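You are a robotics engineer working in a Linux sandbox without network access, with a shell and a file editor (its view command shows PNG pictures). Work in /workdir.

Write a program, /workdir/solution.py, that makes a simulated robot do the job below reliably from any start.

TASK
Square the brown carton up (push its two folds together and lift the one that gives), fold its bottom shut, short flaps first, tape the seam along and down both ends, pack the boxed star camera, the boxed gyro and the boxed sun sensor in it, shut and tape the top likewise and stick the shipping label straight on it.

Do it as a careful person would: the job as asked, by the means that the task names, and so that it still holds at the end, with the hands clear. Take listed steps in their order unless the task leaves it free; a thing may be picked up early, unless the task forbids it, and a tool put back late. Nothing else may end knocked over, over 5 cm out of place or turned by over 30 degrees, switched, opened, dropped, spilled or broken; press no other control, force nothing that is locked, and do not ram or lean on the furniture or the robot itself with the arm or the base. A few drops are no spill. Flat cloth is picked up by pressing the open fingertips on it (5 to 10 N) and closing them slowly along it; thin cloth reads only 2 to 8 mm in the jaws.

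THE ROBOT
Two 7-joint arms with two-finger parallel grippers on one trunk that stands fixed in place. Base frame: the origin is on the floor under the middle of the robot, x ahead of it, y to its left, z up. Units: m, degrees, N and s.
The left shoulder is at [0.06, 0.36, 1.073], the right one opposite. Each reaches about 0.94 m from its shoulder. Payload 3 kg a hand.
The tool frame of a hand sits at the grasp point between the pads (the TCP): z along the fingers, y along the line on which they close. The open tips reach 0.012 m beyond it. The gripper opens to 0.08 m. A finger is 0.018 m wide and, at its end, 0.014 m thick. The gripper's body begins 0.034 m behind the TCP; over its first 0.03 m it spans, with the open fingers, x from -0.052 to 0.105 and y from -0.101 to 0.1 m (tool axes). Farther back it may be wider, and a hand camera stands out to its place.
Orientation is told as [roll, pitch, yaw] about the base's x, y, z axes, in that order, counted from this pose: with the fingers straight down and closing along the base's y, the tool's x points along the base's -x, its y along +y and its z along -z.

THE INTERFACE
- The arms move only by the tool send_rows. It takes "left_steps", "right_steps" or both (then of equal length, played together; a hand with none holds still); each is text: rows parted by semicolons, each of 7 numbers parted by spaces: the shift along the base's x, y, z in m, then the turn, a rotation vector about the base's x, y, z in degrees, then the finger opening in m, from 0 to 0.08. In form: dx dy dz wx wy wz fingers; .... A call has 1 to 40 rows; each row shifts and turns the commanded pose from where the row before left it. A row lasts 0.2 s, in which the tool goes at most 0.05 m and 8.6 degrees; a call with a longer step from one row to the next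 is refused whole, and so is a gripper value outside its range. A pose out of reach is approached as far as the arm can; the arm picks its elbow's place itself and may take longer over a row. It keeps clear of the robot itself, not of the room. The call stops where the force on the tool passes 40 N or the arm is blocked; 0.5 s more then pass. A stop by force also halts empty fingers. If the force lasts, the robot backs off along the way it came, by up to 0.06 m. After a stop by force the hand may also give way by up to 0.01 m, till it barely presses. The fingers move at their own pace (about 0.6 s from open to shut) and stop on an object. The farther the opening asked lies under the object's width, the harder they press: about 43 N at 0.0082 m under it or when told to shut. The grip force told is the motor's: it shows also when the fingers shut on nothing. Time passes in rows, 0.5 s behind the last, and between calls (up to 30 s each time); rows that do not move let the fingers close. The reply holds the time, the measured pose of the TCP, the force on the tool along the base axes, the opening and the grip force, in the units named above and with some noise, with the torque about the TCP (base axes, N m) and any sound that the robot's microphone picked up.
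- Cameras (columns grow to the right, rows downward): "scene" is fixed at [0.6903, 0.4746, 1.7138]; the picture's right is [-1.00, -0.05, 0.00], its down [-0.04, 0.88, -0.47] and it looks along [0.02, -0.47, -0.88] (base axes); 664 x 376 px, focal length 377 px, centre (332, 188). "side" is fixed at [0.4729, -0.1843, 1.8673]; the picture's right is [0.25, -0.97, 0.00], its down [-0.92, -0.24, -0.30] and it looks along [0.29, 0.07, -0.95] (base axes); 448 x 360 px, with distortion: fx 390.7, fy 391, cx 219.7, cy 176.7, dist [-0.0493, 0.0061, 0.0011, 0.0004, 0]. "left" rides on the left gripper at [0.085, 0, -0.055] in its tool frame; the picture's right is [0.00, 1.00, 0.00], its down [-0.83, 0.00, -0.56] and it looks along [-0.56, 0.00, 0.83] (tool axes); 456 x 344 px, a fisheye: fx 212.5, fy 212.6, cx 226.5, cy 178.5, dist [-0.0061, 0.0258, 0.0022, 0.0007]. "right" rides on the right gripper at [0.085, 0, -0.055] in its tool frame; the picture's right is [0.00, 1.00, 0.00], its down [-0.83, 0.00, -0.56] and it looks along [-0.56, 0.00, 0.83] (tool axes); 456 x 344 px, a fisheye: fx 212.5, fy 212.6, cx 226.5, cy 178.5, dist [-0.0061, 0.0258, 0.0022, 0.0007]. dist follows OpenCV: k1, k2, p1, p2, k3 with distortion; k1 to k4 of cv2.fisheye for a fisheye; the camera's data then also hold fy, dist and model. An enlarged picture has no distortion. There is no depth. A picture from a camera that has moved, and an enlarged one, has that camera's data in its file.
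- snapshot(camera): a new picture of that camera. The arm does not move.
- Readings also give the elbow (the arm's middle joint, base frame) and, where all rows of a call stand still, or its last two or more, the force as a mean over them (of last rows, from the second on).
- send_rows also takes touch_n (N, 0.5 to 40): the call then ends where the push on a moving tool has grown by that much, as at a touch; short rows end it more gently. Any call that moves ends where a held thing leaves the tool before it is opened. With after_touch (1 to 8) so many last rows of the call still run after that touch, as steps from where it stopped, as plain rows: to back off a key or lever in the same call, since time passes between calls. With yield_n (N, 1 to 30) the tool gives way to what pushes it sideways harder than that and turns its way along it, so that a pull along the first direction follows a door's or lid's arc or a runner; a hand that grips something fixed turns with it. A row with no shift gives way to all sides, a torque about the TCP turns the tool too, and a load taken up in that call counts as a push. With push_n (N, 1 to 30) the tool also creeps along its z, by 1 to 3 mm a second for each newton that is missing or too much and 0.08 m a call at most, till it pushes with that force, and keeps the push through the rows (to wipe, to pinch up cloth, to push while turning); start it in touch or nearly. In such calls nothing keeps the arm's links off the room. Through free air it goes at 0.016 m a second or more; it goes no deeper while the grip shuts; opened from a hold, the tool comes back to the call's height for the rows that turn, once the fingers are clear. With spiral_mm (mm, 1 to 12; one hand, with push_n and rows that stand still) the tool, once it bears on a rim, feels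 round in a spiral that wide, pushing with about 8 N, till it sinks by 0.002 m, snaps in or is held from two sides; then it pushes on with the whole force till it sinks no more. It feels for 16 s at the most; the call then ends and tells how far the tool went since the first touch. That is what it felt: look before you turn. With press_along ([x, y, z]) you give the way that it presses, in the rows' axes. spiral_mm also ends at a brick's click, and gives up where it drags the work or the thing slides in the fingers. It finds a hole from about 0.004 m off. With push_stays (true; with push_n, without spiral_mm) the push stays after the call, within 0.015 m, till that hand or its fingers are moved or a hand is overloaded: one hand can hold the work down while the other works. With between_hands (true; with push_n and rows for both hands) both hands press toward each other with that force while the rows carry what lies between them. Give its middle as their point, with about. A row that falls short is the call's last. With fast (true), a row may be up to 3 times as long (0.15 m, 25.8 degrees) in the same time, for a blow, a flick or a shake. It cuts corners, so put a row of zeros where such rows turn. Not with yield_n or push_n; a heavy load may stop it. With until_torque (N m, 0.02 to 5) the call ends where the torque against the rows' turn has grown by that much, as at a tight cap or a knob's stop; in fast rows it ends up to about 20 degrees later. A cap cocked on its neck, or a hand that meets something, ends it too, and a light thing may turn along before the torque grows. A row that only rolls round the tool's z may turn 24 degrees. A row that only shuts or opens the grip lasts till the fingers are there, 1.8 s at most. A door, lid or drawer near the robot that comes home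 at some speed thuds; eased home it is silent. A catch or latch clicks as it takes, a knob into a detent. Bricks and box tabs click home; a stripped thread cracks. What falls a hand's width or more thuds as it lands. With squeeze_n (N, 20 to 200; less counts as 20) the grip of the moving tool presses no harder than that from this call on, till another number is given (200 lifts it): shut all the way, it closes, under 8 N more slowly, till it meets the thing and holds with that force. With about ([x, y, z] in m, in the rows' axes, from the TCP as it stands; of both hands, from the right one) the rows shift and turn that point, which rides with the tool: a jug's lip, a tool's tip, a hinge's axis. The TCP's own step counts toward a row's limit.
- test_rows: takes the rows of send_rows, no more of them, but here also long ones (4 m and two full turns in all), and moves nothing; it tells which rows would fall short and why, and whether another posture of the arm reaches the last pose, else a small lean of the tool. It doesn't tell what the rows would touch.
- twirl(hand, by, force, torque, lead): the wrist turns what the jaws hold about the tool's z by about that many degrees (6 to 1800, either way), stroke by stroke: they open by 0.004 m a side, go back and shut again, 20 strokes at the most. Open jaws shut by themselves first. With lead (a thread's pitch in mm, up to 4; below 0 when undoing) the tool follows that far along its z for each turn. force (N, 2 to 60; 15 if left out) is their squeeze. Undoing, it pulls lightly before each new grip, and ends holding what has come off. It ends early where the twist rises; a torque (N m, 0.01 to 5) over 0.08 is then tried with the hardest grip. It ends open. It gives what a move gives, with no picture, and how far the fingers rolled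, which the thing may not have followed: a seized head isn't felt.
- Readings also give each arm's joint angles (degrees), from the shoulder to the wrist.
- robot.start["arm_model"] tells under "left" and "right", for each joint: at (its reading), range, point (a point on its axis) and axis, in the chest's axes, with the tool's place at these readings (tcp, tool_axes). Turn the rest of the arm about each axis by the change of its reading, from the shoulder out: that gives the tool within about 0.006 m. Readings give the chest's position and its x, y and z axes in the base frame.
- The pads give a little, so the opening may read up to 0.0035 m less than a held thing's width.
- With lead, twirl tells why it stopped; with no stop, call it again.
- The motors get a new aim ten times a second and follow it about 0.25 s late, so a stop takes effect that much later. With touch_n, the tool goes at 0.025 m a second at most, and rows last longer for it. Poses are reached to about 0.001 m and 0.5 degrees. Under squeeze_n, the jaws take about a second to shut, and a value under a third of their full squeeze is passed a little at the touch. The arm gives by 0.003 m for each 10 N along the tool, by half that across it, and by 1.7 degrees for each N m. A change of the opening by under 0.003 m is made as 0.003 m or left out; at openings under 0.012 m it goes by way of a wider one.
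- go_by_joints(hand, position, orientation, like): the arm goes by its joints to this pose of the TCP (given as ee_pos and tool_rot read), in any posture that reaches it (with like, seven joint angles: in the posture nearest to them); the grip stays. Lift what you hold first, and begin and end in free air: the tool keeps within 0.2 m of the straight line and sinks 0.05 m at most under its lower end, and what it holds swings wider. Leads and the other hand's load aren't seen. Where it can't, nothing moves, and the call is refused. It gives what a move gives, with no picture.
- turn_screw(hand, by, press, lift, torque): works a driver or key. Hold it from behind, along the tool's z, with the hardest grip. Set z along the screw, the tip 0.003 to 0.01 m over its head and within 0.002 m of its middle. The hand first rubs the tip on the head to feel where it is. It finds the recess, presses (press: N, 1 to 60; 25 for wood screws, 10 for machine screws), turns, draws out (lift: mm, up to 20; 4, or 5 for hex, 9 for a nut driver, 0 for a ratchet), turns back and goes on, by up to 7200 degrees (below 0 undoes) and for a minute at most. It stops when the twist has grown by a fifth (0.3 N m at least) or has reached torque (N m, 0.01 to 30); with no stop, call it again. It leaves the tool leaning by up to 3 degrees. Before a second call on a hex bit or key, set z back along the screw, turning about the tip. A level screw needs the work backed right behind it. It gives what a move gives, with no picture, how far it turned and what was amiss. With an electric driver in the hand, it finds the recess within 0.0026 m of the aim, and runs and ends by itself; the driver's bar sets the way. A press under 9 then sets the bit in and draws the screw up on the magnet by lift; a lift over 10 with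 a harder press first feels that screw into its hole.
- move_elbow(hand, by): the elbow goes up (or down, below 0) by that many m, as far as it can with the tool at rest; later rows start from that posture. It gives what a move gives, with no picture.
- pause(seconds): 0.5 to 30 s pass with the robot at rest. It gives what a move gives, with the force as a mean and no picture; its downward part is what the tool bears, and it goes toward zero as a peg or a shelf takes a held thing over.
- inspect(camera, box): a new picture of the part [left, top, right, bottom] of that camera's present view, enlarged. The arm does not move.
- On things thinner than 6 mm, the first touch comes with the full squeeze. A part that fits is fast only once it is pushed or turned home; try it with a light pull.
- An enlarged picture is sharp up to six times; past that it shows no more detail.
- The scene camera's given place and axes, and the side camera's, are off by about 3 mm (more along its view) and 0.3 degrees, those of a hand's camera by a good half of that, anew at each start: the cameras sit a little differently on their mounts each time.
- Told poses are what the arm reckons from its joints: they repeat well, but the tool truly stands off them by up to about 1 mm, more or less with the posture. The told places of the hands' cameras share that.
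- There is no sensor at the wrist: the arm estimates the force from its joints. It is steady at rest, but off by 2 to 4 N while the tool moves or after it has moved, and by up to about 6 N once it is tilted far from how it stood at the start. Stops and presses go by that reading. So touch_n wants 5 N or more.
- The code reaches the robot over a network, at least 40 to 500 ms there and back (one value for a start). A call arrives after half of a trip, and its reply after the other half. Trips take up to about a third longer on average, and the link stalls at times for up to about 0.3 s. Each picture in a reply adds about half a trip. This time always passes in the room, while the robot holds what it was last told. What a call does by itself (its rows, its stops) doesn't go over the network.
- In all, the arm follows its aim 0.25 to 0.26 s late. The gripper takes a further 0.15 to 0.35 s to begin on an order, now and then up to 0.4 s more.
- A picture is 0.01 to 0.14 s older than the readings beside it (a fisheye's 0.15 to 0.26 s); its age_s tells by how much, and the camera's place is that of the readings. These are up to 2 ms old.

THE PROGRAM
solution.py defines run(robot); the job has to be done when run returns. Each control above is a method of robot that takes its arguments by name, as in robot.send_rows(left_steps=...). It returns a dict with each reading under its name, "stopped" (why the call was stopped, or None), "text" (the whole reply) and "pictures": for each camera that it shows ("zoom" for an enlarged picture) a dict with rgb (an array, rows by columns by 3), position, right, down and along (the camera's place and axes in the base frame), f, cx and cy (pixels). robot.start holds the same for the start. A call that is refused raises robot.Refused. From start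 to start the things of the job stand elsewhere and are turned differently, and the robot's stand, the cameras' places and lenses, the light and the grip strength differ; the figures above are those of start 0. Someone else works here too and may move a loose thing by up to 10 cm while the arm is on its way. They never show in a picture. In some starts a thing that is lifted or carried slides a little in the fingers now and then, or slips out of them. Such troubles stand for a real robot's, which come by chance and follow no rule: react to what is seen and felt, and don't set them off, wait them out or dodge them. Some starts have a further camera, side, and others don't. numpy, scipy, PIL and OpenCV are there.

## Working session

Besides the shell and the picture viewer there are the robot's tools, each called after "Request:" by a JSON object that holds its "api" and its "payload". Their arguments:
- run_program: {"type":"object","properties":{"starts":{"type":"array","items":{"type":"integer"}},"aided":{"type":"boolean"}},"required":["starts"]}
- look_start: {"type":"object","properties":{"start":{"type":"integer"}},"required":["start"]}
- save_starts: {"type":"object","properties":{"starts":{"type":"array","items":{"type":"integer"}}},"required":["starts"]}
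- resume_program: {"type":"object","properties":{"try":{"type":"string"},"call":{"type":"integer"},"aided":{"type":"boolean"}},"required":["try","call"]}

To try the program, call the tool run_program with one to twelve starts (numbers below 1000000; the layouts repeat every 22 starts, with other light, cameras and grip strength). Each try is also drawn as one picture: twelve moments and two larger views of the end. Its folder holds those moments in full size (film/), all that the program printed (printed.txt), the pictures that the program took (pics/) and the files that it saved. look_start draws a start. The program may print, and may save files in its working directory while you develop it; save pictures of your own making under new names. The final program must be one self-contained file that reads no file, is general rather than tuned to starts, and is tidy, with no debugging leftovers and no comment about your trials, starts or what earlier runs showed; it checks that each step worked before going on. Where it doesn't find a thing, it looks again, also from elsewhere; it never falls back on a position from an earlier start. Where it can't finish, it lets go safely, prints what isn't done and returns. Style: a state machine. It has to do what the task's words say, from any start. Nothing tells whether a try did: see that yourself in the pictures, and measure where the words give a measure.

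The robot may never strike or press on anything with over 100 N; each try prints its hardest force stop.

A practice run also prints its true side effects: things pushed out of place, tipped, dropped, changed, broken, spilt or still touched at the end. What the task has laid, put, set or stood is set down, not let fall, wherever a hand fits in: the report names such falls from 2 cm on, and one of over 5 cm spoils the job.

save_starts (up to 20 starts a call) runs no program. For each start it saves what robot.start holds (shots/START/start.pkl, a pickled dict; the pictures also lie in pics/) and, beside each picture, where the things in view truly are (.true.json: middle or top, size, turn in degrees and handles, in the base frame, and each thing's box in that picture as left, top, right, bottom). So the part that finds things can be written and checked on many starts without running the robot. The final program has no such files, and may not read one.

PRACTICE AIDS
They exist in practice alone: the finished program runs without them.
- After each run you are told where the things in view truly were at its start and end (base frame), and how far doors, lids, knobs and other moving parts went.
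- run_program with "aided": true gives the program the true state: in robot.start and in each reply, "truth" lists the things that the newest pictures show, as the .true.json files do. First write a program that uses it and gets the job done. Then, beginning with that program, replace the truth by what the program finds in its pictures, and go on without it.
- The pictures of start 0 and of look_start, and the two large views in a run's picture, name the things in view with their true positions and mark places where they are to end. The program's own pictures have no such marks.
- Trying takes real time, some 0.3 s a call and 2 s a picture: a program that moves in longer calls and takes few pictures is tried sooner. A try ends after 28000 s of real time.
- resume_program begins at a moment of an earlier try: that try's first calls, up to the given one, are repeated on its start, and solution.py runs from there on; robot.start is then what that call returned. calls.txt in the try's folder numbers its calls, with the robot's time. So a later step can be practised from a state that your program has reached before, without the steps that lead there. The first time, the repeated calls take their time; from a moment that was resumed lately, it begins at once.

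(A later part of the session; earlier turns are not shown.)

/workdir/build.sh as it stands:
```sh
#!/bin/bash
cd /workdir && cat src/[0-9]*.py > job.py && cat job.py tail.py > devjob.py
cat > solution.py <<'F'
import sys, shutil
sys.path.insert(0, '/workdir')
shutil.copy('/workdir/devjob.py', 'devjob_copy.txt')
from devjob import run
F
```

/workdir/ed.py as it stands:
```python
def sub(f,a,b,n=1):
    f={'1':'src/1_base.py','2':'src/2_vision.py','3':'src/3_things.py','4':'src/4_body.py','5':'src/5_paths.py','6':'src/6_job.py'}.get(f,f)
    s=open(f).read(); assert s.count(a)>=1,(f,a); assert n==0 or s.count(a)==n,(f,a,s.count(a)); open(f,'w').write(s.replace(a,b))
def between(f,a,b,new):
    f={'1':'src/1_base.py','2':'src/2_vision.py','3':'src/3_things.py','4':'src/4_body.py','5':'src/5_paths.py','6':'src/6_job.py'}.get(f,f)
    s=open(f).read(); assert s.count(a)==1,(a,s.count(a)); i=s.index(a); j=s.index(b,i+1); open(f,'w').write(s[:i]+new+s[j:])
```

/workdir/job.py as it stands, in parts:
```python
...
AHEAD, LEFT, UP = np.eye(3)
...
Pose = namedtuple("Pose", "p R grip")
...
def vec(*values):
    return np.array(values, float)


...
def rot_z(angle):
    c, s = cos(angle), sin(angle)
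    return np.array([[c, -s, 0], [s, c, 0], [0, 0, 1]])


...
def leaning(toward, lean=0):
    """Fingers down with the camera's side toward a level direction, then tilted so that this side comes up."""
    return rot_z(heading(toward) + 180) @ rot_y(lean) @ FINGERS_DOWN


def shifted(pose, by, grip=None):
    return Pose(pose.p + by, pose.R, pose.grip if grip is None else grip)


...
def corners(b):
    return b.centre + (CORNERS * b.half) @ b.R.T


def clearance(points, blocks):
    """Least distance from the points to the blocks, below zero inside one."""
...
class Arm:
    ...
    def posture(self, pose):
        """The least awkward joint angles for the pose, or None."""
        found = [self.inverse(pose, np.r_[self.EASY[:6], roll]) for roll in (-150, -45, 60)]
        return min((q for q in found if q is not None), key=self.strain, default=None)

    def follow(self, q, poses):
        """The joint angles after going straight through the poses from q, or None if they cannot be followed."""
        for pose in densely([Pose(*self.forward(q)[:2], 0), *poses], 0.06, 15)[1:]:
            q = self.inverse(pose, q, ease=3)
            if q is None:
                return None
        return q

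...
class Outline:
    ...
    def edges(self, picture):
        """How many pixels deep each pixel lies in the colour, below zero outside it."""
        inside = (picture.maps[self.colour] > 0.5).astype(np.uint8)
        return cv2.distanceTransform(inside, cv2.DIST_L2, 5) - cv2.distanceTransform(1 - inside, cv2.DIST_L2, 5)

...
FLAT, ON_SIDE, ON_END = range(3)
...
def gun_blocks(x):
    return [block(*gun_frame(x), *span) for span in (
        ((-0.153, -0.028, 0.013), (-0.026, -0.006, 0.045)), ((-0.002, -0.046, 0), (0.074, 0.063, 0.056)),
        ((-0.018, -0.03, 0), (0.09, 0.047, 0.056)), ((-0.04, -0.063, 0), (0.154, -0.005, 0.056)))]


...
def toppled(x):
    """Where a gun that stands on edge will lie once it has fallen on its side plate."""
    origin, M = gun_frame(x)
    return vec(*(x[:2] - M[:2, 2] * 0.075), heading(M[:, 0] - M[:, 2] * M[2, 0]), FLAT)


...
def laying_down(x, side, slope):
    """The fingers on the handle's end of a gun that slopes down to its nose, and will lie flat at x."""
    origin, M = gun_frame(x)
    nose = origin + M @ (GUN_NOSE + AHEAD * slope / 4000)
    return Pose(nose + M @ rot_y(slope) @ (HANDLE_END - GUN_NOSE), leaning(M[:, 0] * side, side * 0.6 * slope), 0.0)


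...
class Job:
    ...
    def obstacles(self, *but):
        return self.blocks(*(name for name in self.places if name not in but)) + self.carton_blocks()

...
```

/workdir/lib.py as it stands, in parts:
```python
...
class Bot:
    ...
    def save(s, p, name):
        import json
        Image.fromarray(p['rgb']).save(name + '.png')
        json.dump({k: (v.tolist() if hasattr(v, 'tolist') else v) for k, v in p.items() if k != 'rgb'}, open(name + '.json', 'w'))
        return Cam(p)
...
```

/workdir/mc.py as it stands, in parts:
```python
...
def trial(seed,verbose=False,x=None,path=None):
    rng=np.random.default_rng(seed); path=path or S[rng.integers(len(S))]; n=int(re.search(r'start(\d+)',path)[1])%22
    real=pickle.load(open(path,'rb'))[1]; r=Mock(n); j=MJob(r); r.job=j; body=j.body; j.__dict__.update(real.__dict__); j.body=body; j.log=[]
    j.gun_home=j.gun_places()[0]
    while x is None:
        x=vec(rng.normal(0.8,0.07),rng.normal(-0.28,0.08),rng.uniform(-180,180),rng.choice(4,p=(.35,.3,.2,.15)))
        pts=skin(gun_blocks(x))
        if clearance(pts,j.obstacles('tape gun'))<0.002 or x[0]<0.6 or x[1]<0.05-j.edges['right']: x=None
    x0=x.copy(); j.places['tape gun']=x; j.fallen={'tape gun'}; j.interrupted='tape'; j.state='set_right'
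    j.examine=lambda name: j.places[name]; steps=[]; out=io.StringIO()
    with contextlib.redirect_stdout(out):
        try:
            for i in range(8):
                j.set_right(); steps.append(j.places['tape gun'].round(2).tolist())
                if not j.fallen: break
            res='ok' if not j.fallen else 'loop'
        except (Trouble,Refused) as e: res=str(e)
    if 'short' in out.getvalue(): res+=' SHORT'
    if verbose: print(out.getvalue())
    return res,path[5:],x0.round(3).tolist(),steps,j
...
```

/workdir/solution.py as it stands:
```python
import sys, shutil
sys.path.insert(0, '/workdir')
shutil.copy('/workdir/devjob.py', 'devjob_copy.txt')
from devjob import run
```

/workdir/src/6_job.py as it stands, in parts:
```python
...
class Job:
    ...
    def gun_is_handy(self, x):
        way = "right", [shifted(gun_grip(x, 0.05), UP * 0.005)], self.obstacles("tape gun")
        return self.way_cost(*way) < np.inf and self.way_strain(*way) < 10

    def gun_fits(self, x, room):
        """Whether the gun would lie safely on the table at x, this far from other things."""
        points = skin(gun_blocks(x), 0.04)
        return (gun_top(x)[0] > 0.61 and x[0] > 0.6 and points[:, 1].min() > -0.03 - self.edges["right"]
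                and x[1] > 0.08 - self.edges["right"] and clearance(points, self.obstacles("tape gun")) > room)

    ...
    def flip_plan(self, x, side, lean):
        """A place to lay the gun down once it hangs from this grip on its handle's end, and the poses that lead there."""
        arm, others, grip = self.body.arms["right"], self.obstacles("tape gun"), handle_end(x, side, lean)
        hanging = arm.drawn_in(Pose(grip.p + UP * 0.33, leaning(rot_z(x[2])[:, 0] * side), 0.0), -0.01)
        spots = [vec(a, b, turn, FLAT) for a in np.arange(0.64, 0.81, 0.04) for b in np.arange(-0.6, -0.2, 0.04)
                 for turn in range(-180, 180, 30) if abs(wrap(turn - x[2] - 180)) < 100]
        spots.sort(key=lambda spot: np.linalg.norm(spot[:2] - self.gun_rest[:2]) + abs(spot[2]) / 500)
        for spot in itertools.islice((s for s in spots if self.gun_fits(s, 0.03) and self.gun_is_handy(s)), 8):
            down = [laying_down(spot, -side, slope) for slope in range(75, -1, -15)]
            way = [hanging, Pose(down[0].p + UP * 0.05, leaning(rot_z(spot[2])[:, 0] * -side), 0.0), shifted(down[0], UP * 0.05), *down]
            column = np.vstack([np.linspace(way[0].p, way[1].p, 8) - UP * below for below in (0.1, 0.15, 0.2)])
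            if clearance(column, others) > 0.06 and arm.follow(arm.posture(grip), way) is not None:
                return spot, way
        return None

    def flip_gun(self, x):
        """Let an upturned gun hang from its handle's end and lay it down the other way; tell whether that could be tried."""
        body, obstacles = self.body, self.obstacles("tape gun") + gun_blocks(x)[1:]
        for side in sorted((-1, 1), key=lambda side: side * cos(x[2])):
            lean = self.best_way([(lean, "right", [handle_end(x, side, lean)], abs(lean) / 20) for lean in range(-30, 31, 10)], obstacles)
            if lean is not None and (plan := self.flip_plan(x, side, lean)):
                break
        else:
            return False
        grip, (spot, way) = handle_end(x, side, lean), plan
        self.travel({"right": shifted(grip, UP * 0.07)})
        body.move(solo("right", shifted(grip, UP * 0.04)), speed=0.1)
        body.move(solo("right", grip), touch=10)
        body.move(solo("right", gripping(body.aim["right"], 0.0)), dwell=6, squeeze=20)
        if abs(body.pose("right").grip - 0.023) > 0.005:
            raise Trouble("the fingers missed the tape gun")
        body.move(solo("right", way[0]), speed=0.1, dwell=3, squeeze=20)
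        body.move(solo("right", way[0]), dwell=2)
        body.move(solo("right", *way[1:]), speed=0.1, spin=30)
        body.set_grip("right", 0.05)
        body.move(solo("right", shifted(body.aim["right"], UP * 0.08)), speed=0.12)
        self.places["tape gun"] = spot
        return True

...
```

```bash
cd /workdir && python3 - <<'E'
from ed import *
between('6','        spots.sort(key=lambda spot: np.linalg.norm(spot[:2] - self.gun_rest[:2])','    def flip_gun(','''        for spot in sorted(spots, key=lambda spot: np.linalg.norm(spot[:2] - self.gun_rest[:2]) + abs(spot[2]) / 500):
            down = [laying_down(spot, -side, slope) for slope in range(75, -1, -15)]
            way = [hanging, Pose(down[0].p + UP * 0.05, leaning(rot_z(spot[2])[:, 0] * -side), 0.0), shifted(down[0], UP * 0.05), *down]
            column = np.vstack([np.linspace(way[0].p, way[1].p, 8) - UP * below for below in (0.1, 0.15, 0.2)])
            if (max(map(arm.overreach, way)) < 0.005 and clearance(column, others) > 0.06 and self.gun_fits(spot, 0.03)
                    and self.gun_is_handy(spot) and arm.follow(start, way) is not None):
                return spot, way
        return None

''')
sub('6','''        spots = [vec(a, b, turn, FLAT) for a in np.arange(0.64, 0.81, 0.04) for b in np.arange(-0.6, -0.2, 0.04)
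''','''        start = arm.posture(grip)
        spots = [vec(a, b, turn, FLAT) for a in np.arange(0.62, 0.81, 0.04) for b in np.arange(-0.6, -0.15, 0.04)
''')
s=open('mc.py').read()
s=s.replace("    j.examine=lambda","    op=body.pose; body.pose=lambda h: op(h)._replace(grip=0.023) if op(h).grip==0 else op(h)\n    j.examine=lambda")
open('mc.py','w').write(s)
E
grep -n "def flip_plan" -A18 src/6_job.py; ./build.sh; time (python3 mc.py 0 70 > m1.txt 2>&1 & python3 mc.py 70 140 > m2.txt 2>&1; wait); cat m1.txt m2.txt | cut -c1-260
```

```text
860:    def flip_plan(self, x, side, lean):
861-        """A place to lay the gun down once it hangs from this grip on its handle's end, and the poses that lead there."""
862-        arm, others, grip = self.body.arms["right"], self.obstacles("tape gun"), handle_end(x, side, lean)
863-        hanging = arm.drawn_in(Pose(grip.p + UP * 0.33, leaning(rot_z(x[2])[:, 0] * side), 0.0), -0.01)
864-        start = arm.posture(grip)
865-        spots = [vec(a, b, turn, FLAT) for a in np.arange(0.62, 0.81, 0.04) for b in np.arange(-0.6, -0.15, 0.04)
866-                 for turn in range(-180, 180, 30) if abs(wrap(turn - x[2] - 180)) < 100]
867-        for spot in sorted(spots, key=lambda spot: np.linalg.norm(spot[:2] - self.gun_rest[:2]) + abs(spot[2]) / 500):
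868-            down = [laying_down(spot, -side, slope) for slope in range(75, -1, -15)]
869-            way = [hanging, Pose(down[0].p + UP * 0.05, leaning(rot_z(spot[2])[:, 0] * -side), 0.0), shifted(down[0], UP * 0.05), *down]
870-            column = np.vstack([np.linspace(way[0].p, way[1].p, 8) - UP * below for below in (0.1, 0.15, 0.2)])
871-            if (max(map(arm.overreach, way)) < 0.005 and clearance(column, others) > 0.06 and self.gun_fits(spot, 0.03)
872-                    and self.gun_is_handy(spot) and arm.follow(start, way) is not None):
873-                return spot, way
874-        return None
875-
876-    def flip_gun(self, x):
877-        """Let an upturned gun hang from its handle's end and lay it down the other way; tell whether that could be tried."""
878-        body, obstacles = self.body, self.obstacles("tape gun") + gun_blocks(x)[1:]
32 there is no room to draw the tape gun nearer 062_start7/state_82.pkl bottom [0.853, -0.282, -63.743, 2.0] [[0.88, -0.22, -63.74, 2.0]] 1
47 there is no room to draw the tape gun nearer 056_start10/state_93.pkl bottom [0.807, -0.432, -142.659, 3.0] [] 1
60 loop 056_start12/state_94.pkl bottom [0.775, -0.215, 176.577, 3.0] [[0.74, -0.25, 176.58, 3.0], [0.71, -0.28, 176.58, 3.0], [0.68, -0.25, 176.58, 3.0], [0.65, -0.28, 176.58, 3.0], [0.68, -0.25, 176.58, 3.0], [0.65, -0.28, 176.58, 3.0], [0.68, -0.25, 176.58,
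[(('loop', 3.0), 1), (('ok', 0.0), 20), (('ok', 1.0), 20), (('ok', 2.0), 14), (('ok', 3.0), 13), (('there is no room to draw the tape gun nearer', 2.0), 1), (('there is no room to draw the tape gun nearer', 3.0), 1)]
91 loop 062_start18/state_88.pkl bottom [0.851, -0.385, -74.691, 2.0] [[0.82, -0.35, -74.69, 2.0], [0.85, -0.38, -74.69, 2.0], [0.82, -0.35, -74.69, 2.0], [0.85, -0.38, -74.69, 2.0], [0.82, -0.35, -74.69, 2.0], [0.85, -0.38, -74.69, 2.0], [0.82, -0.35, -74.69,
104 there is no room to draw the tape gun nearer 062_start17/state_101.pkl bottom [0.839, -0.33, -134.852, 1.0] [] 0
124 there is no room to draw the tape gun nearer 062_start7/state_82.pkl bottom [0.878, -0.378, -122.627, 3.0] [[0.94, -0.42, -116.23, 0.0]] 1
126 there is no room to draw the tape gun nearer 056_start17/state_82.pkl bottom [0.83, -0.401, -142.568, 1.0] [] 1
131 there is no room to draw the tape gun nearer 056_start6/state_89.pkl bottom [0.887, -0.329, -126.345, 0.0] [] 1
[(('loop', 2.0), 1), (('ok', 0.0), 27), (('ok', 1.0), 20), (('ok', 2.0), 11), (('ok', 3.0), 7), (('there is no room to draw the tape gun nearer', 0.0), 1), (('there is no room to draw the tape gun nearer', 1.0), 2), (('there is no room to draw the tape gun nea
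real	0m49.605s
user	1m32.920s
sys	0m0.192s
```

```bash
cd /workdir && cat > g3.py <<'E'
import sys
seeds=list(map(int,sys.argv[1:])); sys.argv=['x']
from mc import *
ims=[]
for seed in seeds:
    res,path,x0,steps,j=trial(seed)
    im=np.full((330,400,3),255,np.uint8); P=lambda p:(int(200-(p[1]+0.25)*450),int(330-(p[0]-0.45)*450))
    cv2.rectangle(im,P((0.524,-j.edges['right'])),P((1.2,0.6)),(200,200,200),1)
    def dr(B,c):
        for b in B: cv2.polylines(im,[cv2.convexHull(np.array([P(p) for p in corners(b)]))],True,c,1)
    dr(j.obstacles('tape gun'),(120,80,0)); dr(gun_blocks(np.array(x0)),(255,160,160)); x=j.places['tape gun']; dr(gun_blocks(x),(255,0,0))
    if x[3]>=2: dr(gun_blocks(toppled(x)),(0,200,0))
    cv2.putText(im,f'{seed} {x[3]} {res[:20]}',(2,12),0,0.45,(0,0,0)); ims.append(im)
while len(ims)%4: ims.append(ims[0]*0)
Image.fromarray(np.vstack([np.hstack(ims[i:i+4]) for i in range(0,len(ims),4)])).save('v/a.png')
E
python3 g3.py 32 47 60 91 104 124 126 131
```

```text
(no output)
```

View /workdir/v/a.png

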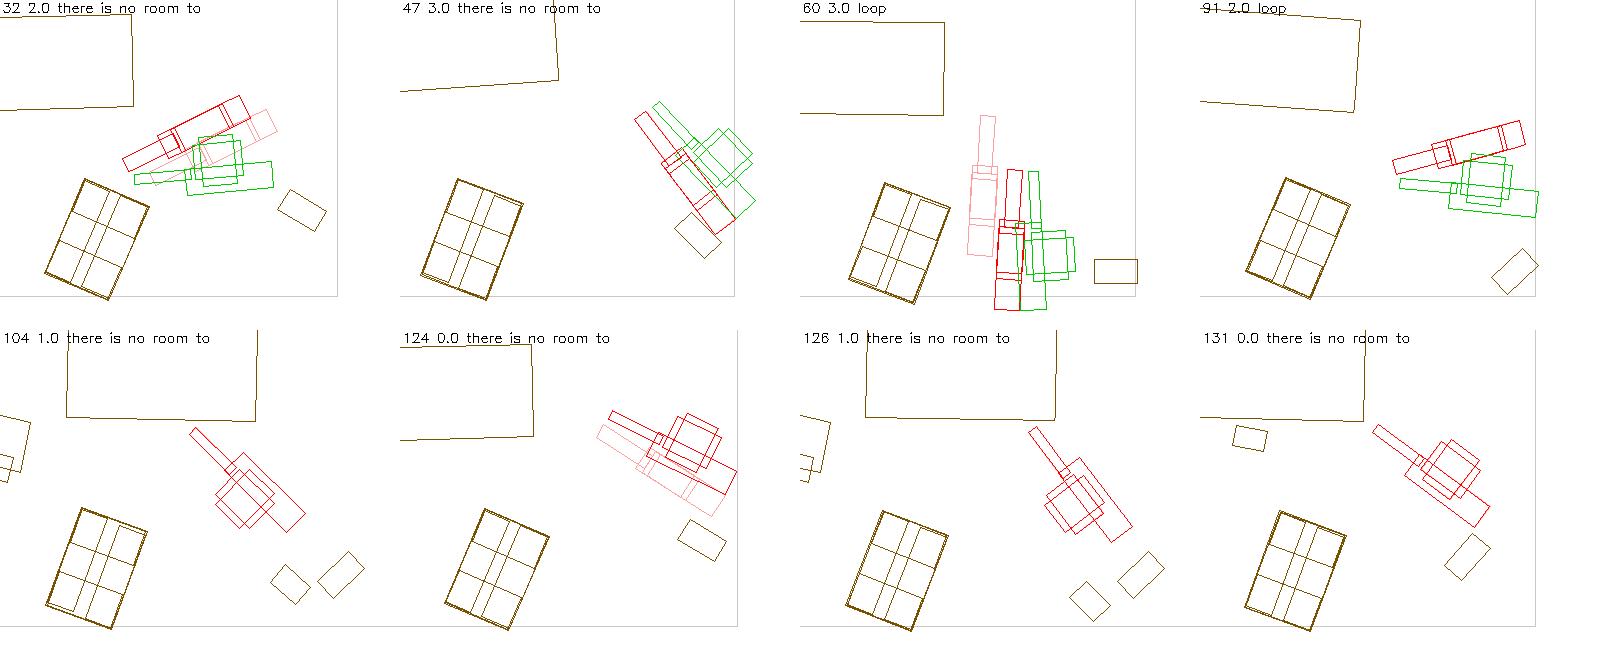

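```bash
cd /workdir && cat > cfg.py <<'E'
RESUME=None
WATCH=('square_up','tip_over','fold_','spread','drag','tape','label','pack','push_gyro','set_down','take','_gun','tumble','draw')
def hook(job): return False
E
./build.sh; rm -rf src_bak7; cp -r src src_bak7; cat q.sh
```

```text
#!/bin/bash
# right-arm log of a run
python3 - "$@" <<'F'
import re,sys,numpy as np
for l in open(f'/workdir/runs/{sys.argv[1]}/log.txt'):
    m=re.match(r'\s*\[(\d+) (\d+)s\] (\S+) (\S+).*\| R (\[[^\]]*\]) F(\[[^\]]*\]) g(\S+) q(\[[^\]]*\])',l)
    if m: print(m.group(1),m.group(2),m.group(3).split(':')[0][:8],m.group(4)[:2],np.array(m.group(5)[1:-1].split(),float).round(3),m.group(6),m.group(7),m.group(8))
    elif not l.startswith('  ') and not l.startswith(' ') or any(w in l for w in ('TEXT','slip','shares','gun:')): print(' '.join(l.split())[:170])
F
```

Request:
{"api": "run_program", "payload": {"starts": [37,29,39,50,23,33,41,42], "aided": true}}

```text
start 37: the program ran to its end; ended at 683 s after 367 calls; force stops 0; side effects: none; picture: runs/067_start37/film.png
truly, at the start (base frame, m): brown carton middle [0.73, 0.05, 0.742], turned -108.0 degrees; boxed star camera middle [0.784, -0.506, 0.761], turned 131.0 degrees; brown carton inside top [0.687, 0.063, 0.818], turned -108.0 degrees; boxed gyro middle [0.647, 0.274, 0.76], turned 144.0 degrees; boxed sun sensor middle [0.849, 0.261, 0.756], turned -127.0 degrees; shipping label middle [0.839, 0.415, 0.815], turned -76.0 degrees; brown carton back wall middle [0.685, -0.093, 0.751], turned to 178.0 degrees (shut 90.0, open 0.0); brown carton back bottom flap middle [0.6, -0.066, 0.751], turned to 0.0 degrees (shut 90.0, open 0.0); brown carton back top flap middle [0.77, -0.12, 0.751], turned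 to 0.0 degrees (shut 90.0, open 0.0); brown carton left bottom flap middle [0.66, 0.109, 0.748], turned to 0.0 degrees (shut 90.0, open 0.0); red tape gun middle [0.836, -0.337, 0.769], turned -12.0 degrees; brown carton front bottom flap middle [0.645, 0.077, 0.742], turned to 0.0 degrees (shut 90.0, open 0.0); brown carton front top flap middle [0.815, 0.023, 0.742], turned to 0.0 degrees (shut 90.0, open 0.0); brown carton left wall middle [0.741, 0.083, 0.748], turned to 2.0 degrees (shut 90.0, open 0.0); brown carton left top flap middle [0.822, 0.058, 0.748], turned to 0.0 degrees (shut 90.0, open 0.0); label feeder middle [0.864, 0.422, 0.777], turned -76.0 degrees
truly, at the end (base frame, m): brown carton middle [0.63, -0.103, 0.792], turned 162.0 degrees; boxed star camera middle [0.653, -0.011, 0.804], turned 72.0 degrees; brown carton inside top [0.653, -0.03, 0.748], turned 162.0 degrees; boxed gyro middle [0.662, 0.007, 0.763], turned -108.0 degrees; boxed sun sensor middle [0.637, -0.061, 0.761], turned -18.0 degrees; shipping label middle [0.629, -0.05, 0.845], turned -109.0 degrees; brown carton front top flap middle [0.641, -0.066, 0.843], turned to 90.3 degrees (shut 90.0, open 0.0)
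truly, parts that move: brown carton back wall turns from 90 (shut) to 0 (open) degrees: 178 at the start, 47.1 to 178 on the way, 92.6 at the end; brown carton back bottom flap turns from 90 (shut) to 0 (open) degrees: 0 at the start, 0 to 90.4 on the way, 90 at the end; brown carton back top flap turns from 90 (shut) to 0 (open) degrees: 0 at the start, -63.9 to 90.3 on the way, 90.2 at the end; brown carton left bottom flap turns from 90 (shut) to 0 (open) degrees: 0 at the start, 0 to 156.7 on the way, 89.7 at the end; brown carton front bottom flap turns from 90 (shut) to 0 (open) degrees: 0 at the start, -1.2 to 90.4 on the way, 90 at the end; brown carton front top flap turns from 90 (shut) to 0 (open) degrees: 0 at the start, -63.5 to 90.4 on the way, 90.3 at the end; brown carton left wall turns from 90 (shut) to 0 (open) degrees: 2 at the start, 2 to 132.9 on the way, 87.4 at the end; brown carton left top flap turns from 90 (shut) to 0 (open) degrees: 0 at the start, 0 to 157.3 on the way, 91.8 at the end
last state finish t=683
make_room: stopped in row 2 (left hand): the held thing left the tool; the commanded pose is now the measured one
LABEL [ 0.6485 -0.0239 71.75    4.9375 90.     90.     90.     88.875  -0.0298  0.0112 -1.5   ] truth: brown carton inside [0.653, -0.03, 0.748] y162.0 tNone shipping label [0.629, -0.05, 0.845] y-109.0 t0

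start 29: the program ran to its end; ended at 780 s after 401 calls; force stops 1, the hardest at 40 N; side effects: none; picture: runs/067_start29/film.png
truly, at the start (base frame, m): boxed star camera middle [0.712, -0.475, 0.761], turned -122.0 degrees; brown carton inside top [0.67, 0.09, 0.818], turned -110.0 degrees; boxed gyro middle [0.719, 0.429, 0.76], turned -85.0 degrees; boxed sun sensor middle [0.717, 0.262, 0.756], turned 105.0 degrees; shipping label middle [0.846, 0.463, 0.815], turned -110.0 degrees; brown carton back bottom flap middle [0.577, -0.036, 0.751], turned to 0.0 degrees (shut 90.0, open 0.0); brown carton right bottom flap middle [0.569, -0.07, 0.744], turned to -0.0 degrees (shut 90.0, open 0.0); brown carton back wall middle [0.661, -0.066, 0.751], turned to 178.0 degrees (shut 90.0, open 0.0); brown carton right wall middle [0.649, -0.099, 0.744], turned to 2.0 degrees (shut 90.0, open 0.0); brown carton right top flap middle [0.729, -0.128, 0.744], turned to -0.0 degrees (shut 90.0, open 0.0); brown carton back top flap middle [0.744, -0.096, 0.751], turned to 0.0 degrees (shut 90.0, open 0.0); brown carton front bottom flap middle [0.629, 0.105, 0.742], turned to 0.0 degrees (shut 90.0, open 0.0); red tape gun middle [0.8, -0.242, 0.769], turned 27.0 degrees; brown carton left bottom flap middle [0.644, 0.137, 0.748], turned to 0.0 degrees (shut 90.0, open 0.0); brown carton left wall middle [0.724, 0.108, 0.748], turned to 2.0 degrees (shut 90.0, open 0.0); brown carton front top flap middle [0.796, 0.045, 0.742], turned to 0.0 degrees (shut 90.0, open 0.0)
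truly, at the end (base frame, m): brown carton middle [0.629, -0.104, 0.792], turned 161.0 degrees; boxed star camera middle [0.657, -0.016, 0.804], turned -110.0 degrees; boxed gyro middle [0.665, 0.005, 0.763], turned 71.0 degrees; boxed sun sensor middle [0.641, -0.06, 0.761], turned 162.0 degrees; shipping label middle [0.629, -0.053, 0.845], turned -110.0 degrees; brown carton front top flap middle [0.641, -0.068, 0.843], turned to 90.3 degrees (shut 90.0, open 0.0)
truly, parts that move: brown carton back bottom flap turns from 90 (shut) to 0 (open) degrees: 0 at the start, 0 to 90.4 on the way, 90 at the end; brown carton right bottom flap turns from 90 (shut) to 0 (open) degrees: -0 at the start, -0 to 162 on the way, 89.7 at the end; brown carton back wall turns from 90 (shut) to 0 (open) degrees: 178 at the start, 47.2 to 178 on the way, 92.6 at the end; brown carton right wall turns from 90 (shut) to 0 (open) degrees: 2 at the start, 2 to 132.8 on the way, 87.4 at the end; brown carton right top flap turns from 90 (shut) to 0 (open) degrees: -0 at the start, -0 to 155.3 on the way, 90.7 at the end; brown carton back top flap turns from 90 (shut) to 0 (open) degrees: 0 at the start, -63.4 to 90.4 on the way, 90.2 at the end; brown carton front bottom flap turns from 90 (shut) to 0 (open) degrees: 0 at the start, -1.7 to 90.3 on the way, 90 at the end; brown carton left bottom flap turns from 90 (shut) to 0 (open) degrees: 0 at the start, 0 to 152.9 on the way, 89.7 at the end
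last state finish t=780
square_up: stopped in row 37 (right hand): the force on the tool passed its limit at 40 N (the readings are from after the stop); the commanded pose is now the measured one
pack: the fingers have met something on their way to the star camera
LABEL [ 0.6491 -0.0274 71.9375  4.5938 90.     90.     90.     90.     -0.0325  0.0136 -1.6875] truth: brown carton inside [0.654, -0.031, 0.748] y161.0 tNone shipping label [0.629, -0.053, 0.845] y-110.0 t0

start 39: the program ran to its end; ended at 794 s after 385 calls; force stops 0; side effects: none; picture: runs/067_start39/film.png
truly, at the start (base frame, m): brown carton middle [0.688, -0.114, 0.742], turned -107.0 degrees; boxed star camera middle [0.639, -0.566, 0.761], turned 137.0 degrees; brown carton inside top [0.645, -0.1, 0.818], turned -107.0 degrees; boxed gyro middle [0.923, -0.138, 0.76], turned 120.0 degrees; boxed sun sensor middle [0.75, 0.145, 0.756], turned -110.0 degrees; shipping label middle [0.907, 0.2, 0.815], turned -102.0 degrees; brown carton back bottom flap middle [0.559, -0.231, 0.751], turned to 0.0 degrees (shut 90.0, open 0.0); brown carton back wall middle [0.643, -0.257, 0.751], turned to 178.0 degrees (shut 90.0, open 0.0); brown carton back top flap middle [0.728, -0.283, 0.751], turned to 0.0 degrees (shut 90.0, open 0.0); brown carton left bottom flap middle [0.617, -0.055, 0.748], turned to 0.0 degrees (shut 90.0, open 0.0); brown carton front bottom flap middle [0.603, -0.087, 0.742], turned to 0.0 degrees (shut 90.0, open 0.0); brown carton left wall middle [0.698, -0.08, 0.748], turned to 2.0 degrees (shut 90.0, open 0.0); brown carton front top flap middle [0.773, -0.14, 0.742], turned to 0.0 degrees (shut 90.0, open 0.0); label feeder middle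 [0.933, 0.195, 0.777], turned -102.0 degrees; brown carton left top flap middle [0.779, -0.105, 0.748], turned to 0.0 degrees (shut 90.0, open 0.0)
truly, at the end (base frame, m): brown carton middle [0.628, -0.105, 0.792], turned 162.0 degrees; boxed star camera middle [0.656, -0.011, 0.804], turned -107.0 degrees; brown carton inside top [0.652, -0.032, 0.748], turned 162.0 degrees; boxed gyro middle [0.662, 0.004, 0.763], turned 72.0 degrees; boxed sun sensor middle [0.64, -0.062, 0.761], turned 162.0 degrees; shipping label middle [0.627, -0.055, 0.845], turned -108.0 degrees; brown carton front top flap middle [0.64, -0.068, 0.843], turned to 90.3 degrees (shut 90.0, open 0.0)
truly, parts that move: brown carton back bottom flap turns from 90 (shut) to 0 (open) degrees: 0 at the start, 0 to 90.3 on the way, 90 at the end; brown carton back wall turns from 90 (shut) to 0 (open) degrees: 178 at the start, 46.4 to 178 on the way, 92.6 at the end; brown carton back top flap turns from 90 (shut) to 0 (open) degrees: 0 at the start, -63.7 to 90.4 on the way, 90.2 at the end; brown carton left bottom flap turns from 90 (shut) to 0 (open) degrees: 0 at the start, 0 to 160.8 on the way, 89.9 at the end; brown carton front bottom flap turns from 90 (shut) to 0 (open) degrees: 0 at the start, -1 to 90.3 on the way, 90 at the end; brown carton left wall turns from 90 (shut) to 0 (open) degrees: 2 at the start, 2 to 133.6 on the way, 87.4 at the end; brown carton front top flap turns from 90 (shut) to 0 (open) degrees: 0 at the start, -63.6 to 90.3 on the way, 90.3 at the end; brown carton left top flap turns from 90 (shut) to 0 (open) degrees: 0 at the start, 0 to 156.8 on the way, 91.6 at the end
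last state finish t=794
make_room: stopped in row 4 (right hand): the held thing left the tool; the commanded pose is now the measured one
recover: a pose is out of reach
LABEL [ 0.6489 -0.031  72.75    3.6875 90.     90.     90.     88.3125 -0.0322  0.0123 -0.0938] truth: brown carton inside [0.652, -0.032, 0.748] y162.0 tNone shipping label [0.627, -0.055, 0.845] y-108.0 t0

start 50: the program ran to its end; ended at 676 s after 356 calls; force stops 0; side effects: none; picture: runs/067_start50/film.png
truly, at the start (base frame, m): brown carton middle [0.737, 0.115, 0.742], turned -90.0 degrees; boxed star camera middle [0.68, -0.398, 0.761], turned 142.0 degrees; brown carton inside top [0.692, 0.115, 0.818], turned -90.0 degrees; boxed gyro middle [0.656, 0.356, 0.76], turned -163.0 degrees; boxed sun sensor middle [0.916, 0.161, 0.756], turned 80.0 degrees; shipping label middle [0.792, 0.43, 0.815], turned -90.0 degrees; brown carton back bottom flap middle [0.648, -0.035, 0.751], turned to 0.0 degrees (shut 90.0, open 0.0); red tape gun middle [0.751, -0.248, 0.769], turned 5.0 degrees; brown carton back wall middle [0.737, -0.035, 0.751], turned to 178.0 degrees (shut 90.0, open 0.0); brown carton back top flap middle [0.826, -0.035, 0.751], turned to 0.0 degrees (shut 90.0, open 0.0); brown carton front bottom flap middle [0.648, 0.115, 0.742], turned to 0.0 degrees (shut 90.0, open 0.0); brown carton left bottom flap middle [0.652, 0.15, 0.748], turned to 0.0 degrees (shut 90.0, open 0.0); brown carton left wall middle [0.737, 0.15, 0.748], turned to 2.0 degrees (shut 90.0, open 0.0)
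truly, at the end (base frame, m): brown carton middle [0.624, -0.093, 0.792], turned 161.0 degrees; boxed star camera middle [0.656, 0.0, 0.804], turned -110.0 degrees; brown carton inside top [0.649, -0.02, 0.748], turned 161.0 degrees; boxed gyro middle [0.659, 0.016, 0.763], turned -109.0 degrees; boxed sun sensor middle [0.637, -0.051, 0.761], turned 160.0 degrees; shipping label middle [0.628, -0.044, 0.845], turned -109.0 degrees; label feeder middle [0.818, 0.43, 0.777], turned -90.0 degrees; red tape gun middle [0.752, -0.249, 0.769], turned 6.0 degrees
truly, parts that move: brown carton back bottom flap turns from 90 (shut) to 0 (open) degrees: 0 at the start, 0 to 90.4 on the way, 90 at the end; brown carton back wall turns from 90 (shut) to 0 (open) degrees: 178 at the start, 47.2 to 178 on the way, 92.6 at the end; brown carton back top flap turns from 90 (shut) to 0 (open) degrees: 0 at the start, -62.9 to 90.4 on the way, 90.2 at the end; brown carton front bottom flap turns from 90 (shut) to 0 (open) degrees: 0 at the start, -1.4 to 90.3 on the way, 90 at the end; brown carton left bottom flap turns from 90 (shut) to 0 (open) degrees: 0 at the start, 0 to 154.6 on the way, 89.7 at the end; brown carton left wall turns from 90 (shut) to 0 (open) degrees: 2 at the start, 2 to 132.8 on the way, 87.4 at the end; brown carton left top flap turns from 90 (shut) to 0 (open) degrees: 0 at the start, 0 to 157.4 on the way, 91.8 at the end; brown carton front top flap turns from 90 (shut) to 0 (open) degrees: 0 at the start, -62.8 to 90.4 on the way, 90.3 at the end
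last state finish t=676
LABEL [ 0.6474 -0.0195 71.      4.5    90.     90.     90.     89.4375 -0.0327  0.0083 -0.8438] truth: brown carton inside [0.649, -0.02, 0.748] y161.0 tNone shipping label [0.628, -0.044, 0.845] y-109.0 t0

start 23: the program ran to its end; ended at 709 s after 355 calls; force stops 0; side effects: none; picture: runs/067_start23/film.png
truly, at the start (base frame, m): boxed star camera middle [0.732, -0.48, 0.761], turned -41.0 degrees; brown carton inside top [0.681, 0.136, 0.818], turned -103.0 degrees; boxed gyro middle [0.604, 0.357, 0.76], turned 165.0 degrees; boxed sun sensor middle [0.915, 0.281, 0.756], turned 58.0 degrees; shipping label middle [0.782, 0.42, 0.815], turned -92.0 degrees; red tape gun middle [0.697, -0.212, 0.769], turned 4.0 degrees; brown carton back bottom flap middle [0.603, 0.0, 0.751], turned to 0.0 degrees (shut 90.0, open 0.0); brown carton back wall middle [0.69, -0.021, 0.751], turned to 178.0 degrees (shut 90.0, open 0.0); brown carton back top flap middle [0.776, -0.041, 0.751], turned to 0.0 degrees (shut 90.0, open 0.0); label feeder middle [0.808, 0.42, 0.777], turned -92.0 degrees; brown carton left bottom flap middle [0.65, 0.179, 0.748], turned to 0.0 degrees (shut 90.0, open 0.0); brown carton front bottom flap middle [0.638, 0.146, 0.742], turned to 0.0 degrees (shut 90.0, open 0.0); brown carton left wall middle [0.733, 0.159, 0.748], turned to 2.0 degrees (shut 90.0, open 0.0); brown carton front top flap middle [0.811, 0.105, 0.742], turned to 0.0 degrees (shut 90.0, open 0.0)
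truly, at the end (base frame, m): brown carton middle [0.624, -0.072, 0.792], turned 162.0 degrees; boxed star camera middle [0.651, 0.021, 0.804], turned -107.0 degrees; brown carton inside top [0.648, 0.001, 0.748], turned 162.0 degrees; boxed gyro middle [0.657, 0.037, 0.763], turned -108.0 degrees; boxed sun sensor middle [0.635, -0.03, 0.761], turned -19.0 degrees; shipping label middle [0.626, -0.021, 0.845], turned -109.0 degrees; label feeder middle [0.808, 0.42, 0.777], turned -92.0 degrees; red tape gun middle [0.698, -0.213, 0.769], turned 4.0 degrees
truly, parts that move: brown carton back bottom flap turns from 90 (shut) to 0 (open) degrees: 0 at the start, 0 to 90.3 on the way, 90 at the end; brown carton back wall turns from 90 (shut) to 0 (open) degrees: 178 at the start, 45.8 to 178 on the way, 92.5 at the end; brown carton back top flap turns from 90 (shut) to 0 (open) degrees: 0 at the start, -63.4 to 90.4 on the way, 90.2 at the end; brown carton left bottom flap turns from 90 (shut) to 0 (open) degrees: 0 at the start, 0 to 158.9 on the way, 89.8 at the end; brown carton front bottom flap turns from 90 (shut) to 0 (open) degrees: 0 at the start, -0.9 to 90.4 on the way, 90 at the end; brown carton left wall turns from 90 (shut) to 0 (open) degrees: 2 at the start, 2 to 134.2 on the way, 87.5 at the end; brown carton front top flap turns from 90 (shut) to 0 (open) degrees: 0 at the start, -62.2 to 90.4 on the way, 90.3 at the end; brown carton left top flap turns from 90 (shut) to 0 (open) degrees: 0 at the start, 0 to 154.2 on the way, 90.2 at the end
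last state finish t=709
LABEL [ 0.6461  0.0019 70.625   5.     90.     90.     90.     88.6875 -0.0306  0.0103  0.5625] truth: brown carton inside [0.648, 0.001, 0.748] y162.0 tNone shipping label [0.626, -0.021, 0.845] y-109.0 t0

start 33: the program ran to its end; ended at 706 s after 371 calls; force stops 0; side effects: none; picture: runs/067_start33/film.png
truly, at the start (base frame, m): brown carton middle [0.737, 0.115, 0.742], turned -90.0 degrees; boxed star camera middle [0.705, -0.443, 0.761], turned 97.0 degrees; brown carton inside top [0.692, 0.115, 0.818], turned -90.0 degrees; boxed gyro middle [0.738, 0.281, 0.76], turned -35.0 degrees; boxed sun sensor middle [0.914, 0.247, 0.756], turned -46.0 degrees; shipping label middle [0.792, 0.43, 0.815], turned -90.0 degrees; brown carton back bottom flap middle [0.648, -0.035, 0.751], turned to 0.0 degrees (shut 90.0, open 0.0); brown carton left bottom flap middle [0.652, 0.15, 0.748], turned to 0.0 degrees (shut 90.0, open 0.0); brown carton back wall middle [0.737, -0.035, 0.751], turned to 178.0 degrees (shut 90.0, open 0.0); label feeder middle [0.818, 0.43, 0.777], turned -90.0 degrees; red tape gun middle [0.751, -0.248, 0.769], turned 5.0 degrees; brown carton left wall middle [0.737, 0.15, 0.748], turned to 2.0 degrees (shut 90.0, open 0.0); brown carton front bottom flap middle [0.648, 0.115, 0.742], turned to 0.0 degrees (shut 90.0, open 0.0); brown carton back top flap middle [0.826, -0.035, 0.751], turned to 0.0 degrees (shut 90.0, open 0.0); brown carton left top flap middle [0.822, 0.15, 0.748], turned to 0.0 degrees (shut 90.0, open 0.0); brown carton front top flap middle [0.826, 0.115, 0.742], turned to 0.0 degrees (shut 90.0, open 0.0)
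truly, at the end (base frame, m): brown carton middle [0.632, -0.094, 0.792], turned 162.0 degrees; boxed star camera middle [0.656, 0.0, 0.804], turned -107.0 degrees; brown carton inside top [0.655, -0.021, 0.748], turned 162.0 degrees; boxed gyro middle [0.662, 0.016, 0.763], turned 72.0 degrees; boxed sun sensor middle [0.641, -0.05, 0.761], turned 163.0 degrees; shipping label middle [0.634, -0.045, 0.845], turned -108.0 degrees; label feeder middle [0.818, 0.43, 0.777], turned -90.0 degrees; red tape gun middle [0.75, -0.247, 0.769], turned 5.0 degrees
truly, parts that move: brown carton back bottom flap turns from 90 (shut) to 0 (open) degrees: 0 at the start, 0 to 90.4 on the way, 90 at the end; brown carton left bottom flap turns from 90 (shut) to 0 (open) degrees: 0 at the start, 0 to 158.3 on the way, 89.7 at the end; brown carton back wall turns from 90 (shut) to 0 (open) degrees: 178 at the start, 46.6 to 178 on the way, 92.6 at the end; brown carton left wall turns from 90 (shut) to 0 (open) degrees: 2 at the start, 2 to 133.4 on the way, 87.4 at the end; brown carton front bottom flap turns from 90 (shut) to 0 (open) degrees: 0 at the start, -1.6 to 90.4 on the way, 90 at the end; brown carton back top flap turns from 90 (shut) to 0 (open) degrees: 0 at the start, -63.8 to 90.4 on the way, 90.2 at the end; brown carton left top flap turns from 90 (shut) to 0 (open) degrees: 0 at the start, 0 to 156.9 on the way, 91.7 at the end; brown carton front top flap turns from 90 (shut) to 0 (open) degrees: 0 at the start, -64.2 to 90.4 on the way, 90.3 at the end
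last state finish t=706
LABEL [ 0.6543 -0.0179 73.0625  4.5    90.     90.     90.     90.1875 -0.0319  0.0113 -0.75  ] truth: brown carton inside [0.655, -0.021, 0.748] y162.0 tNone shipping label [0.634, -0.045, 0.845] y-108.0 t0

start 41: the program ran to its end; ended at 1006 s after 455 calls; force stops 0; side effects: none; picture: runs/067_start41/film.png
truly, at the start (base frame, m): brown carton middle [0.715, -0.007, 0.742], turned -101.0 degrees; boxed star camera middle [0.909, -0.531, 0.761], turned -16.0 degrees; brown carton inside top [0.671, 0.002, 0.818], turned -101.0 degrees; boxed gyro middle [0.71, 0.211, 0.76], turned 39.0 degrees; boxed sun sensor middle [0.863, 0.158, 0.756], turned 69.0 degrees; shipping label middle [0.832, 0.331, 0.815], turned -122.0 degrees; brown carton back bottom flap middle [0.598, -0.136, 0.751], turned to 0.0 degrees (shut 90.0, open 0.0); brown carton back wall middle [0.685, -0.154, 0.751], turned to 178.0 degrees (shut 90.0, open 0.0); label feeder middle [0.854, 0.317, 0.777], turned -122.0 degrees; red tape gun middle [0.743, -0.358, 0.769], turned -4.0 degrees; brown carton left bottom flap middle [0.638, 0.045, 0.748], turned to 0.0 degrees (shut 90.0, open 0.0); brown carton back top flap middle [0.772, -0.171, 0.751], turned to 0.0 degrees (shut 90.0, open 0.0); brown carton front bottom flap middle [0.627, 0.011, 0.742], turned to 0.0 degrees (shut 90.0, open 0.0); brown carton left wall middle [0.722, 0.028, 0.748], turned to 2.0 degrees (shut 90.0, open 0.0); brown carton left top flap middle [0.805, 0.011, 0.748], turned to 0.0 degrees (shut 90.0, open 0.0); brown carton front top flap middle [0.802, -0.024, 0.742], turned to 0.0 degrees (shut 90.0, open 0.0)
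truly, at the end (base frame, m): brown carton middle [0.626, -0.104, 0.792], turned 161.0 degrees; boxed star camera middle [0.655, -0.01, 0.804], turned -110.0 degrees; brown carton inside top [0.651, -0.032, 0.748], turned 161.0 degrees; boxed gyro middle [0.661, 0.004, 0.763], turned 71.0 degrees; boxed sun sensor middle [0.639, -0.059, 0.761], turned 160.0 degrees; shipping label middle [0.626, -0.055, 0.845], turned -109.0 degrees; red tape gun middle [0.744, -0.357, 0.769], turned -3.0 degrees; brown carton front top flap middle [0.639, -0.068, 0.843], turned to 90.3 degrees (shut 90.0, open 0.0)
truly, parts that move: brown carton back bottom flap turns from 90 (shut) to 0 (open) degrees: 0 at the start, 0 to 90.4 on the way, 90 at the end; brown carton back wall turns from 90 (shut) to 0 (open) degrees: 178 at the start, 46.4 to 178 on the way, 92.6 at the end; brown carton left bottom flap turns from 90 (shut) to 0 (open) degrees: 0 at the start, 0 to 155.9 on the way, 89.7 at the end; brown carton back top flap turns from 90 (shut) to 0 (open) degrees: 0 at the start, -64.3 to 90.4 on the way, 90.3 at the end; brown carton front bottom flap turns from 90 (shut) to 0 (open) degrees: 0 at the start, -3 to 90.4 on the way, 90 at the end; brown carton left wall turns from 90 (shut) to 0 (open) degrees: 2 at the start, 2 to 133.6 on the way, 87.4 at the end; brown carton left top flap turns from 90 (shut) to 0 (open) degrees: 0 at the start, 0 to 155.4 on the way, 91.2 at the end; brown carton front top flap turns from 90 (shut) to 0 (open) degrees: 0 at the start, -63.3 to 90.4 on the way, 90.3 at the end
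last state finish t=1006
make_room: stopped in row 2 (left hand): the held thing left the tool; the commanded pose is now the measured one
tape: stopped in row 6 (right hand): the held thing left the tool; the commanded pose is now the measured one
pack: stopped in row 1 (left hand): the held thing left the tool; the commanded pose is now the measured one
LABEL [ 0.6504 -0.03   70.5625  4.1875 90.     90.     90.     89.4375 -0.0339  0.0153  0.4688] truth: brown carton inside [0.651, -0.032, 0.748] y161.0 tNone shipping

start 42: the program ran to its end; ended at 714 s after 365 calls; force stops 0; side effects: none; picture: runs/067_start42/film.png
truly, at the start (base frame, m): brown carton middle [0.716, 0.093, 0.742], turned -111.0 degrees; boxed star camera middle [0.797, -0.469, 0.761], turned 158.0 degrees; brown carton inside top [0.674, 0.109, 0.818], turned -111.0 degrees; boxed gyro middle [0.934, 0.234, 0.76], turned 169.0 degrees; boxed sun sensor middle [0.782, 0.29, 0.756], turned -126.0 degrees; shipping label middle [0.668, 0.449, 0.815], turned -81.0 degrees; red tape gun middle [0.771, -0.213, 0.769], turned 12.0 degrees; brown carton back wall middle [0.662, -0.046, 0.751], turned to 178.0 degrees (shut 90.0, open 0.0); brown carton right bottom flap middle [0.57, -0.048, 0.744], turned to -0.0 degrees (shut 90.0, open 0.0); brown carton back top flap middle [0.744, -0.079, 0.751], turned to 0.0 degrees (shut 90.0, open 0.0); brown carton back bottom flap middle [0.579, -0.014, 0.751], turned to 0.0 degrees (shut 90.0, open 0.0); brown carton left bottom flap middle [0.649, 0.157, 0.748], turned to 0.0 degrees (shut 90.0, open 0.0); brown carton front bottom flap middle [0.633, 0.125, 0.742], turned to 0.0 degrees (shut 90.0, open 0.0);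 label feeder middle [0.693, 0.454, 0.777], turned -81.0 degrees; brown carton front top flap middle [0.799, 0.061, 0.742], turned to 0.0 degrees (shut 90.0, open 0.0); brown carton left wall middle [0.729, 0.126, 0.748], turned to 2.0 degrees (shut 90.0, open 0.0)
truly, at the end (base frame, m): brown carton middle [0.628, -0.063, 0.792], turned 162.0 degrees; boxed star camera middle [0.654, 0.031, 0.804], turned 72.0 degrees; brown carton inside top [0.652, 0.01, 0.748], turned 162.0 degrees; boxed gyro middle [0.663, 0.046, 0.763], turned -109.0 degrees; boxed sun sensor middle [0.641, -0.015, 0.761], turned 159.0 degrees; shipping label middle [0.629, -0.008, 0.845], turned -110.0 degrees; label feeder middle [0.693, 0.454, 0.777], turned -81.0 degrees
truly, parts that move: brown carton back wall turns from 90 (shut) to 0 (open) degrees: 178 at the start, 46.1 to 178 on the way, 92.6 at the end; brown carton right bottom flap turns from 90 (shut) to 0 (open) degrees: -0 at the start, -0 to 158.3 on the way, 89.8 at the end; brown carton back top flap turns from 90 (shut) to 0 (open) degrees: 0 at the start, -63.2 to 90.4 on the way, 90.2 at the end; brown carton back bottom flap turns from 90 (shut) to 0 (open) degrees: 0 at the start, 0 to 90.4 on the way, 90 at the end; brown carton left bottom flap turns from 90 (shut) to 0 (open) degrees: 0 at the start, 0 to 156.4 on the way, 89.7 at the end; brown carton front bottom flap turns from 90 (shut) to 0 (open) degrees: 0 at the start, -3.1 to 90.3 on the way, 90 at the end; brown carton front top flap turns from 90 (shut) to 0 (open) degrees: 0 at the start, -63.1 to 90.4 on the way, 90.3 at the end; brown carton left wall turns from 90 (shut) to 0 (open) degrees: 2 at the start, 2 to 133.9 on the way, 87.4 at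 the end
last state finish t=714
tip_over: a pose is out of reach
LABEL [ 0.6483  0.0141 72.0625  6.3438 90.     90.     90.0625 90.0625 -0.027   0.0109 -2.25  ] truth: brown carton inside [0.652, 0.01, 0.748] y162.0 tNone shipping label [0.629, -0.008, 0.845] y-110.0 t0
```

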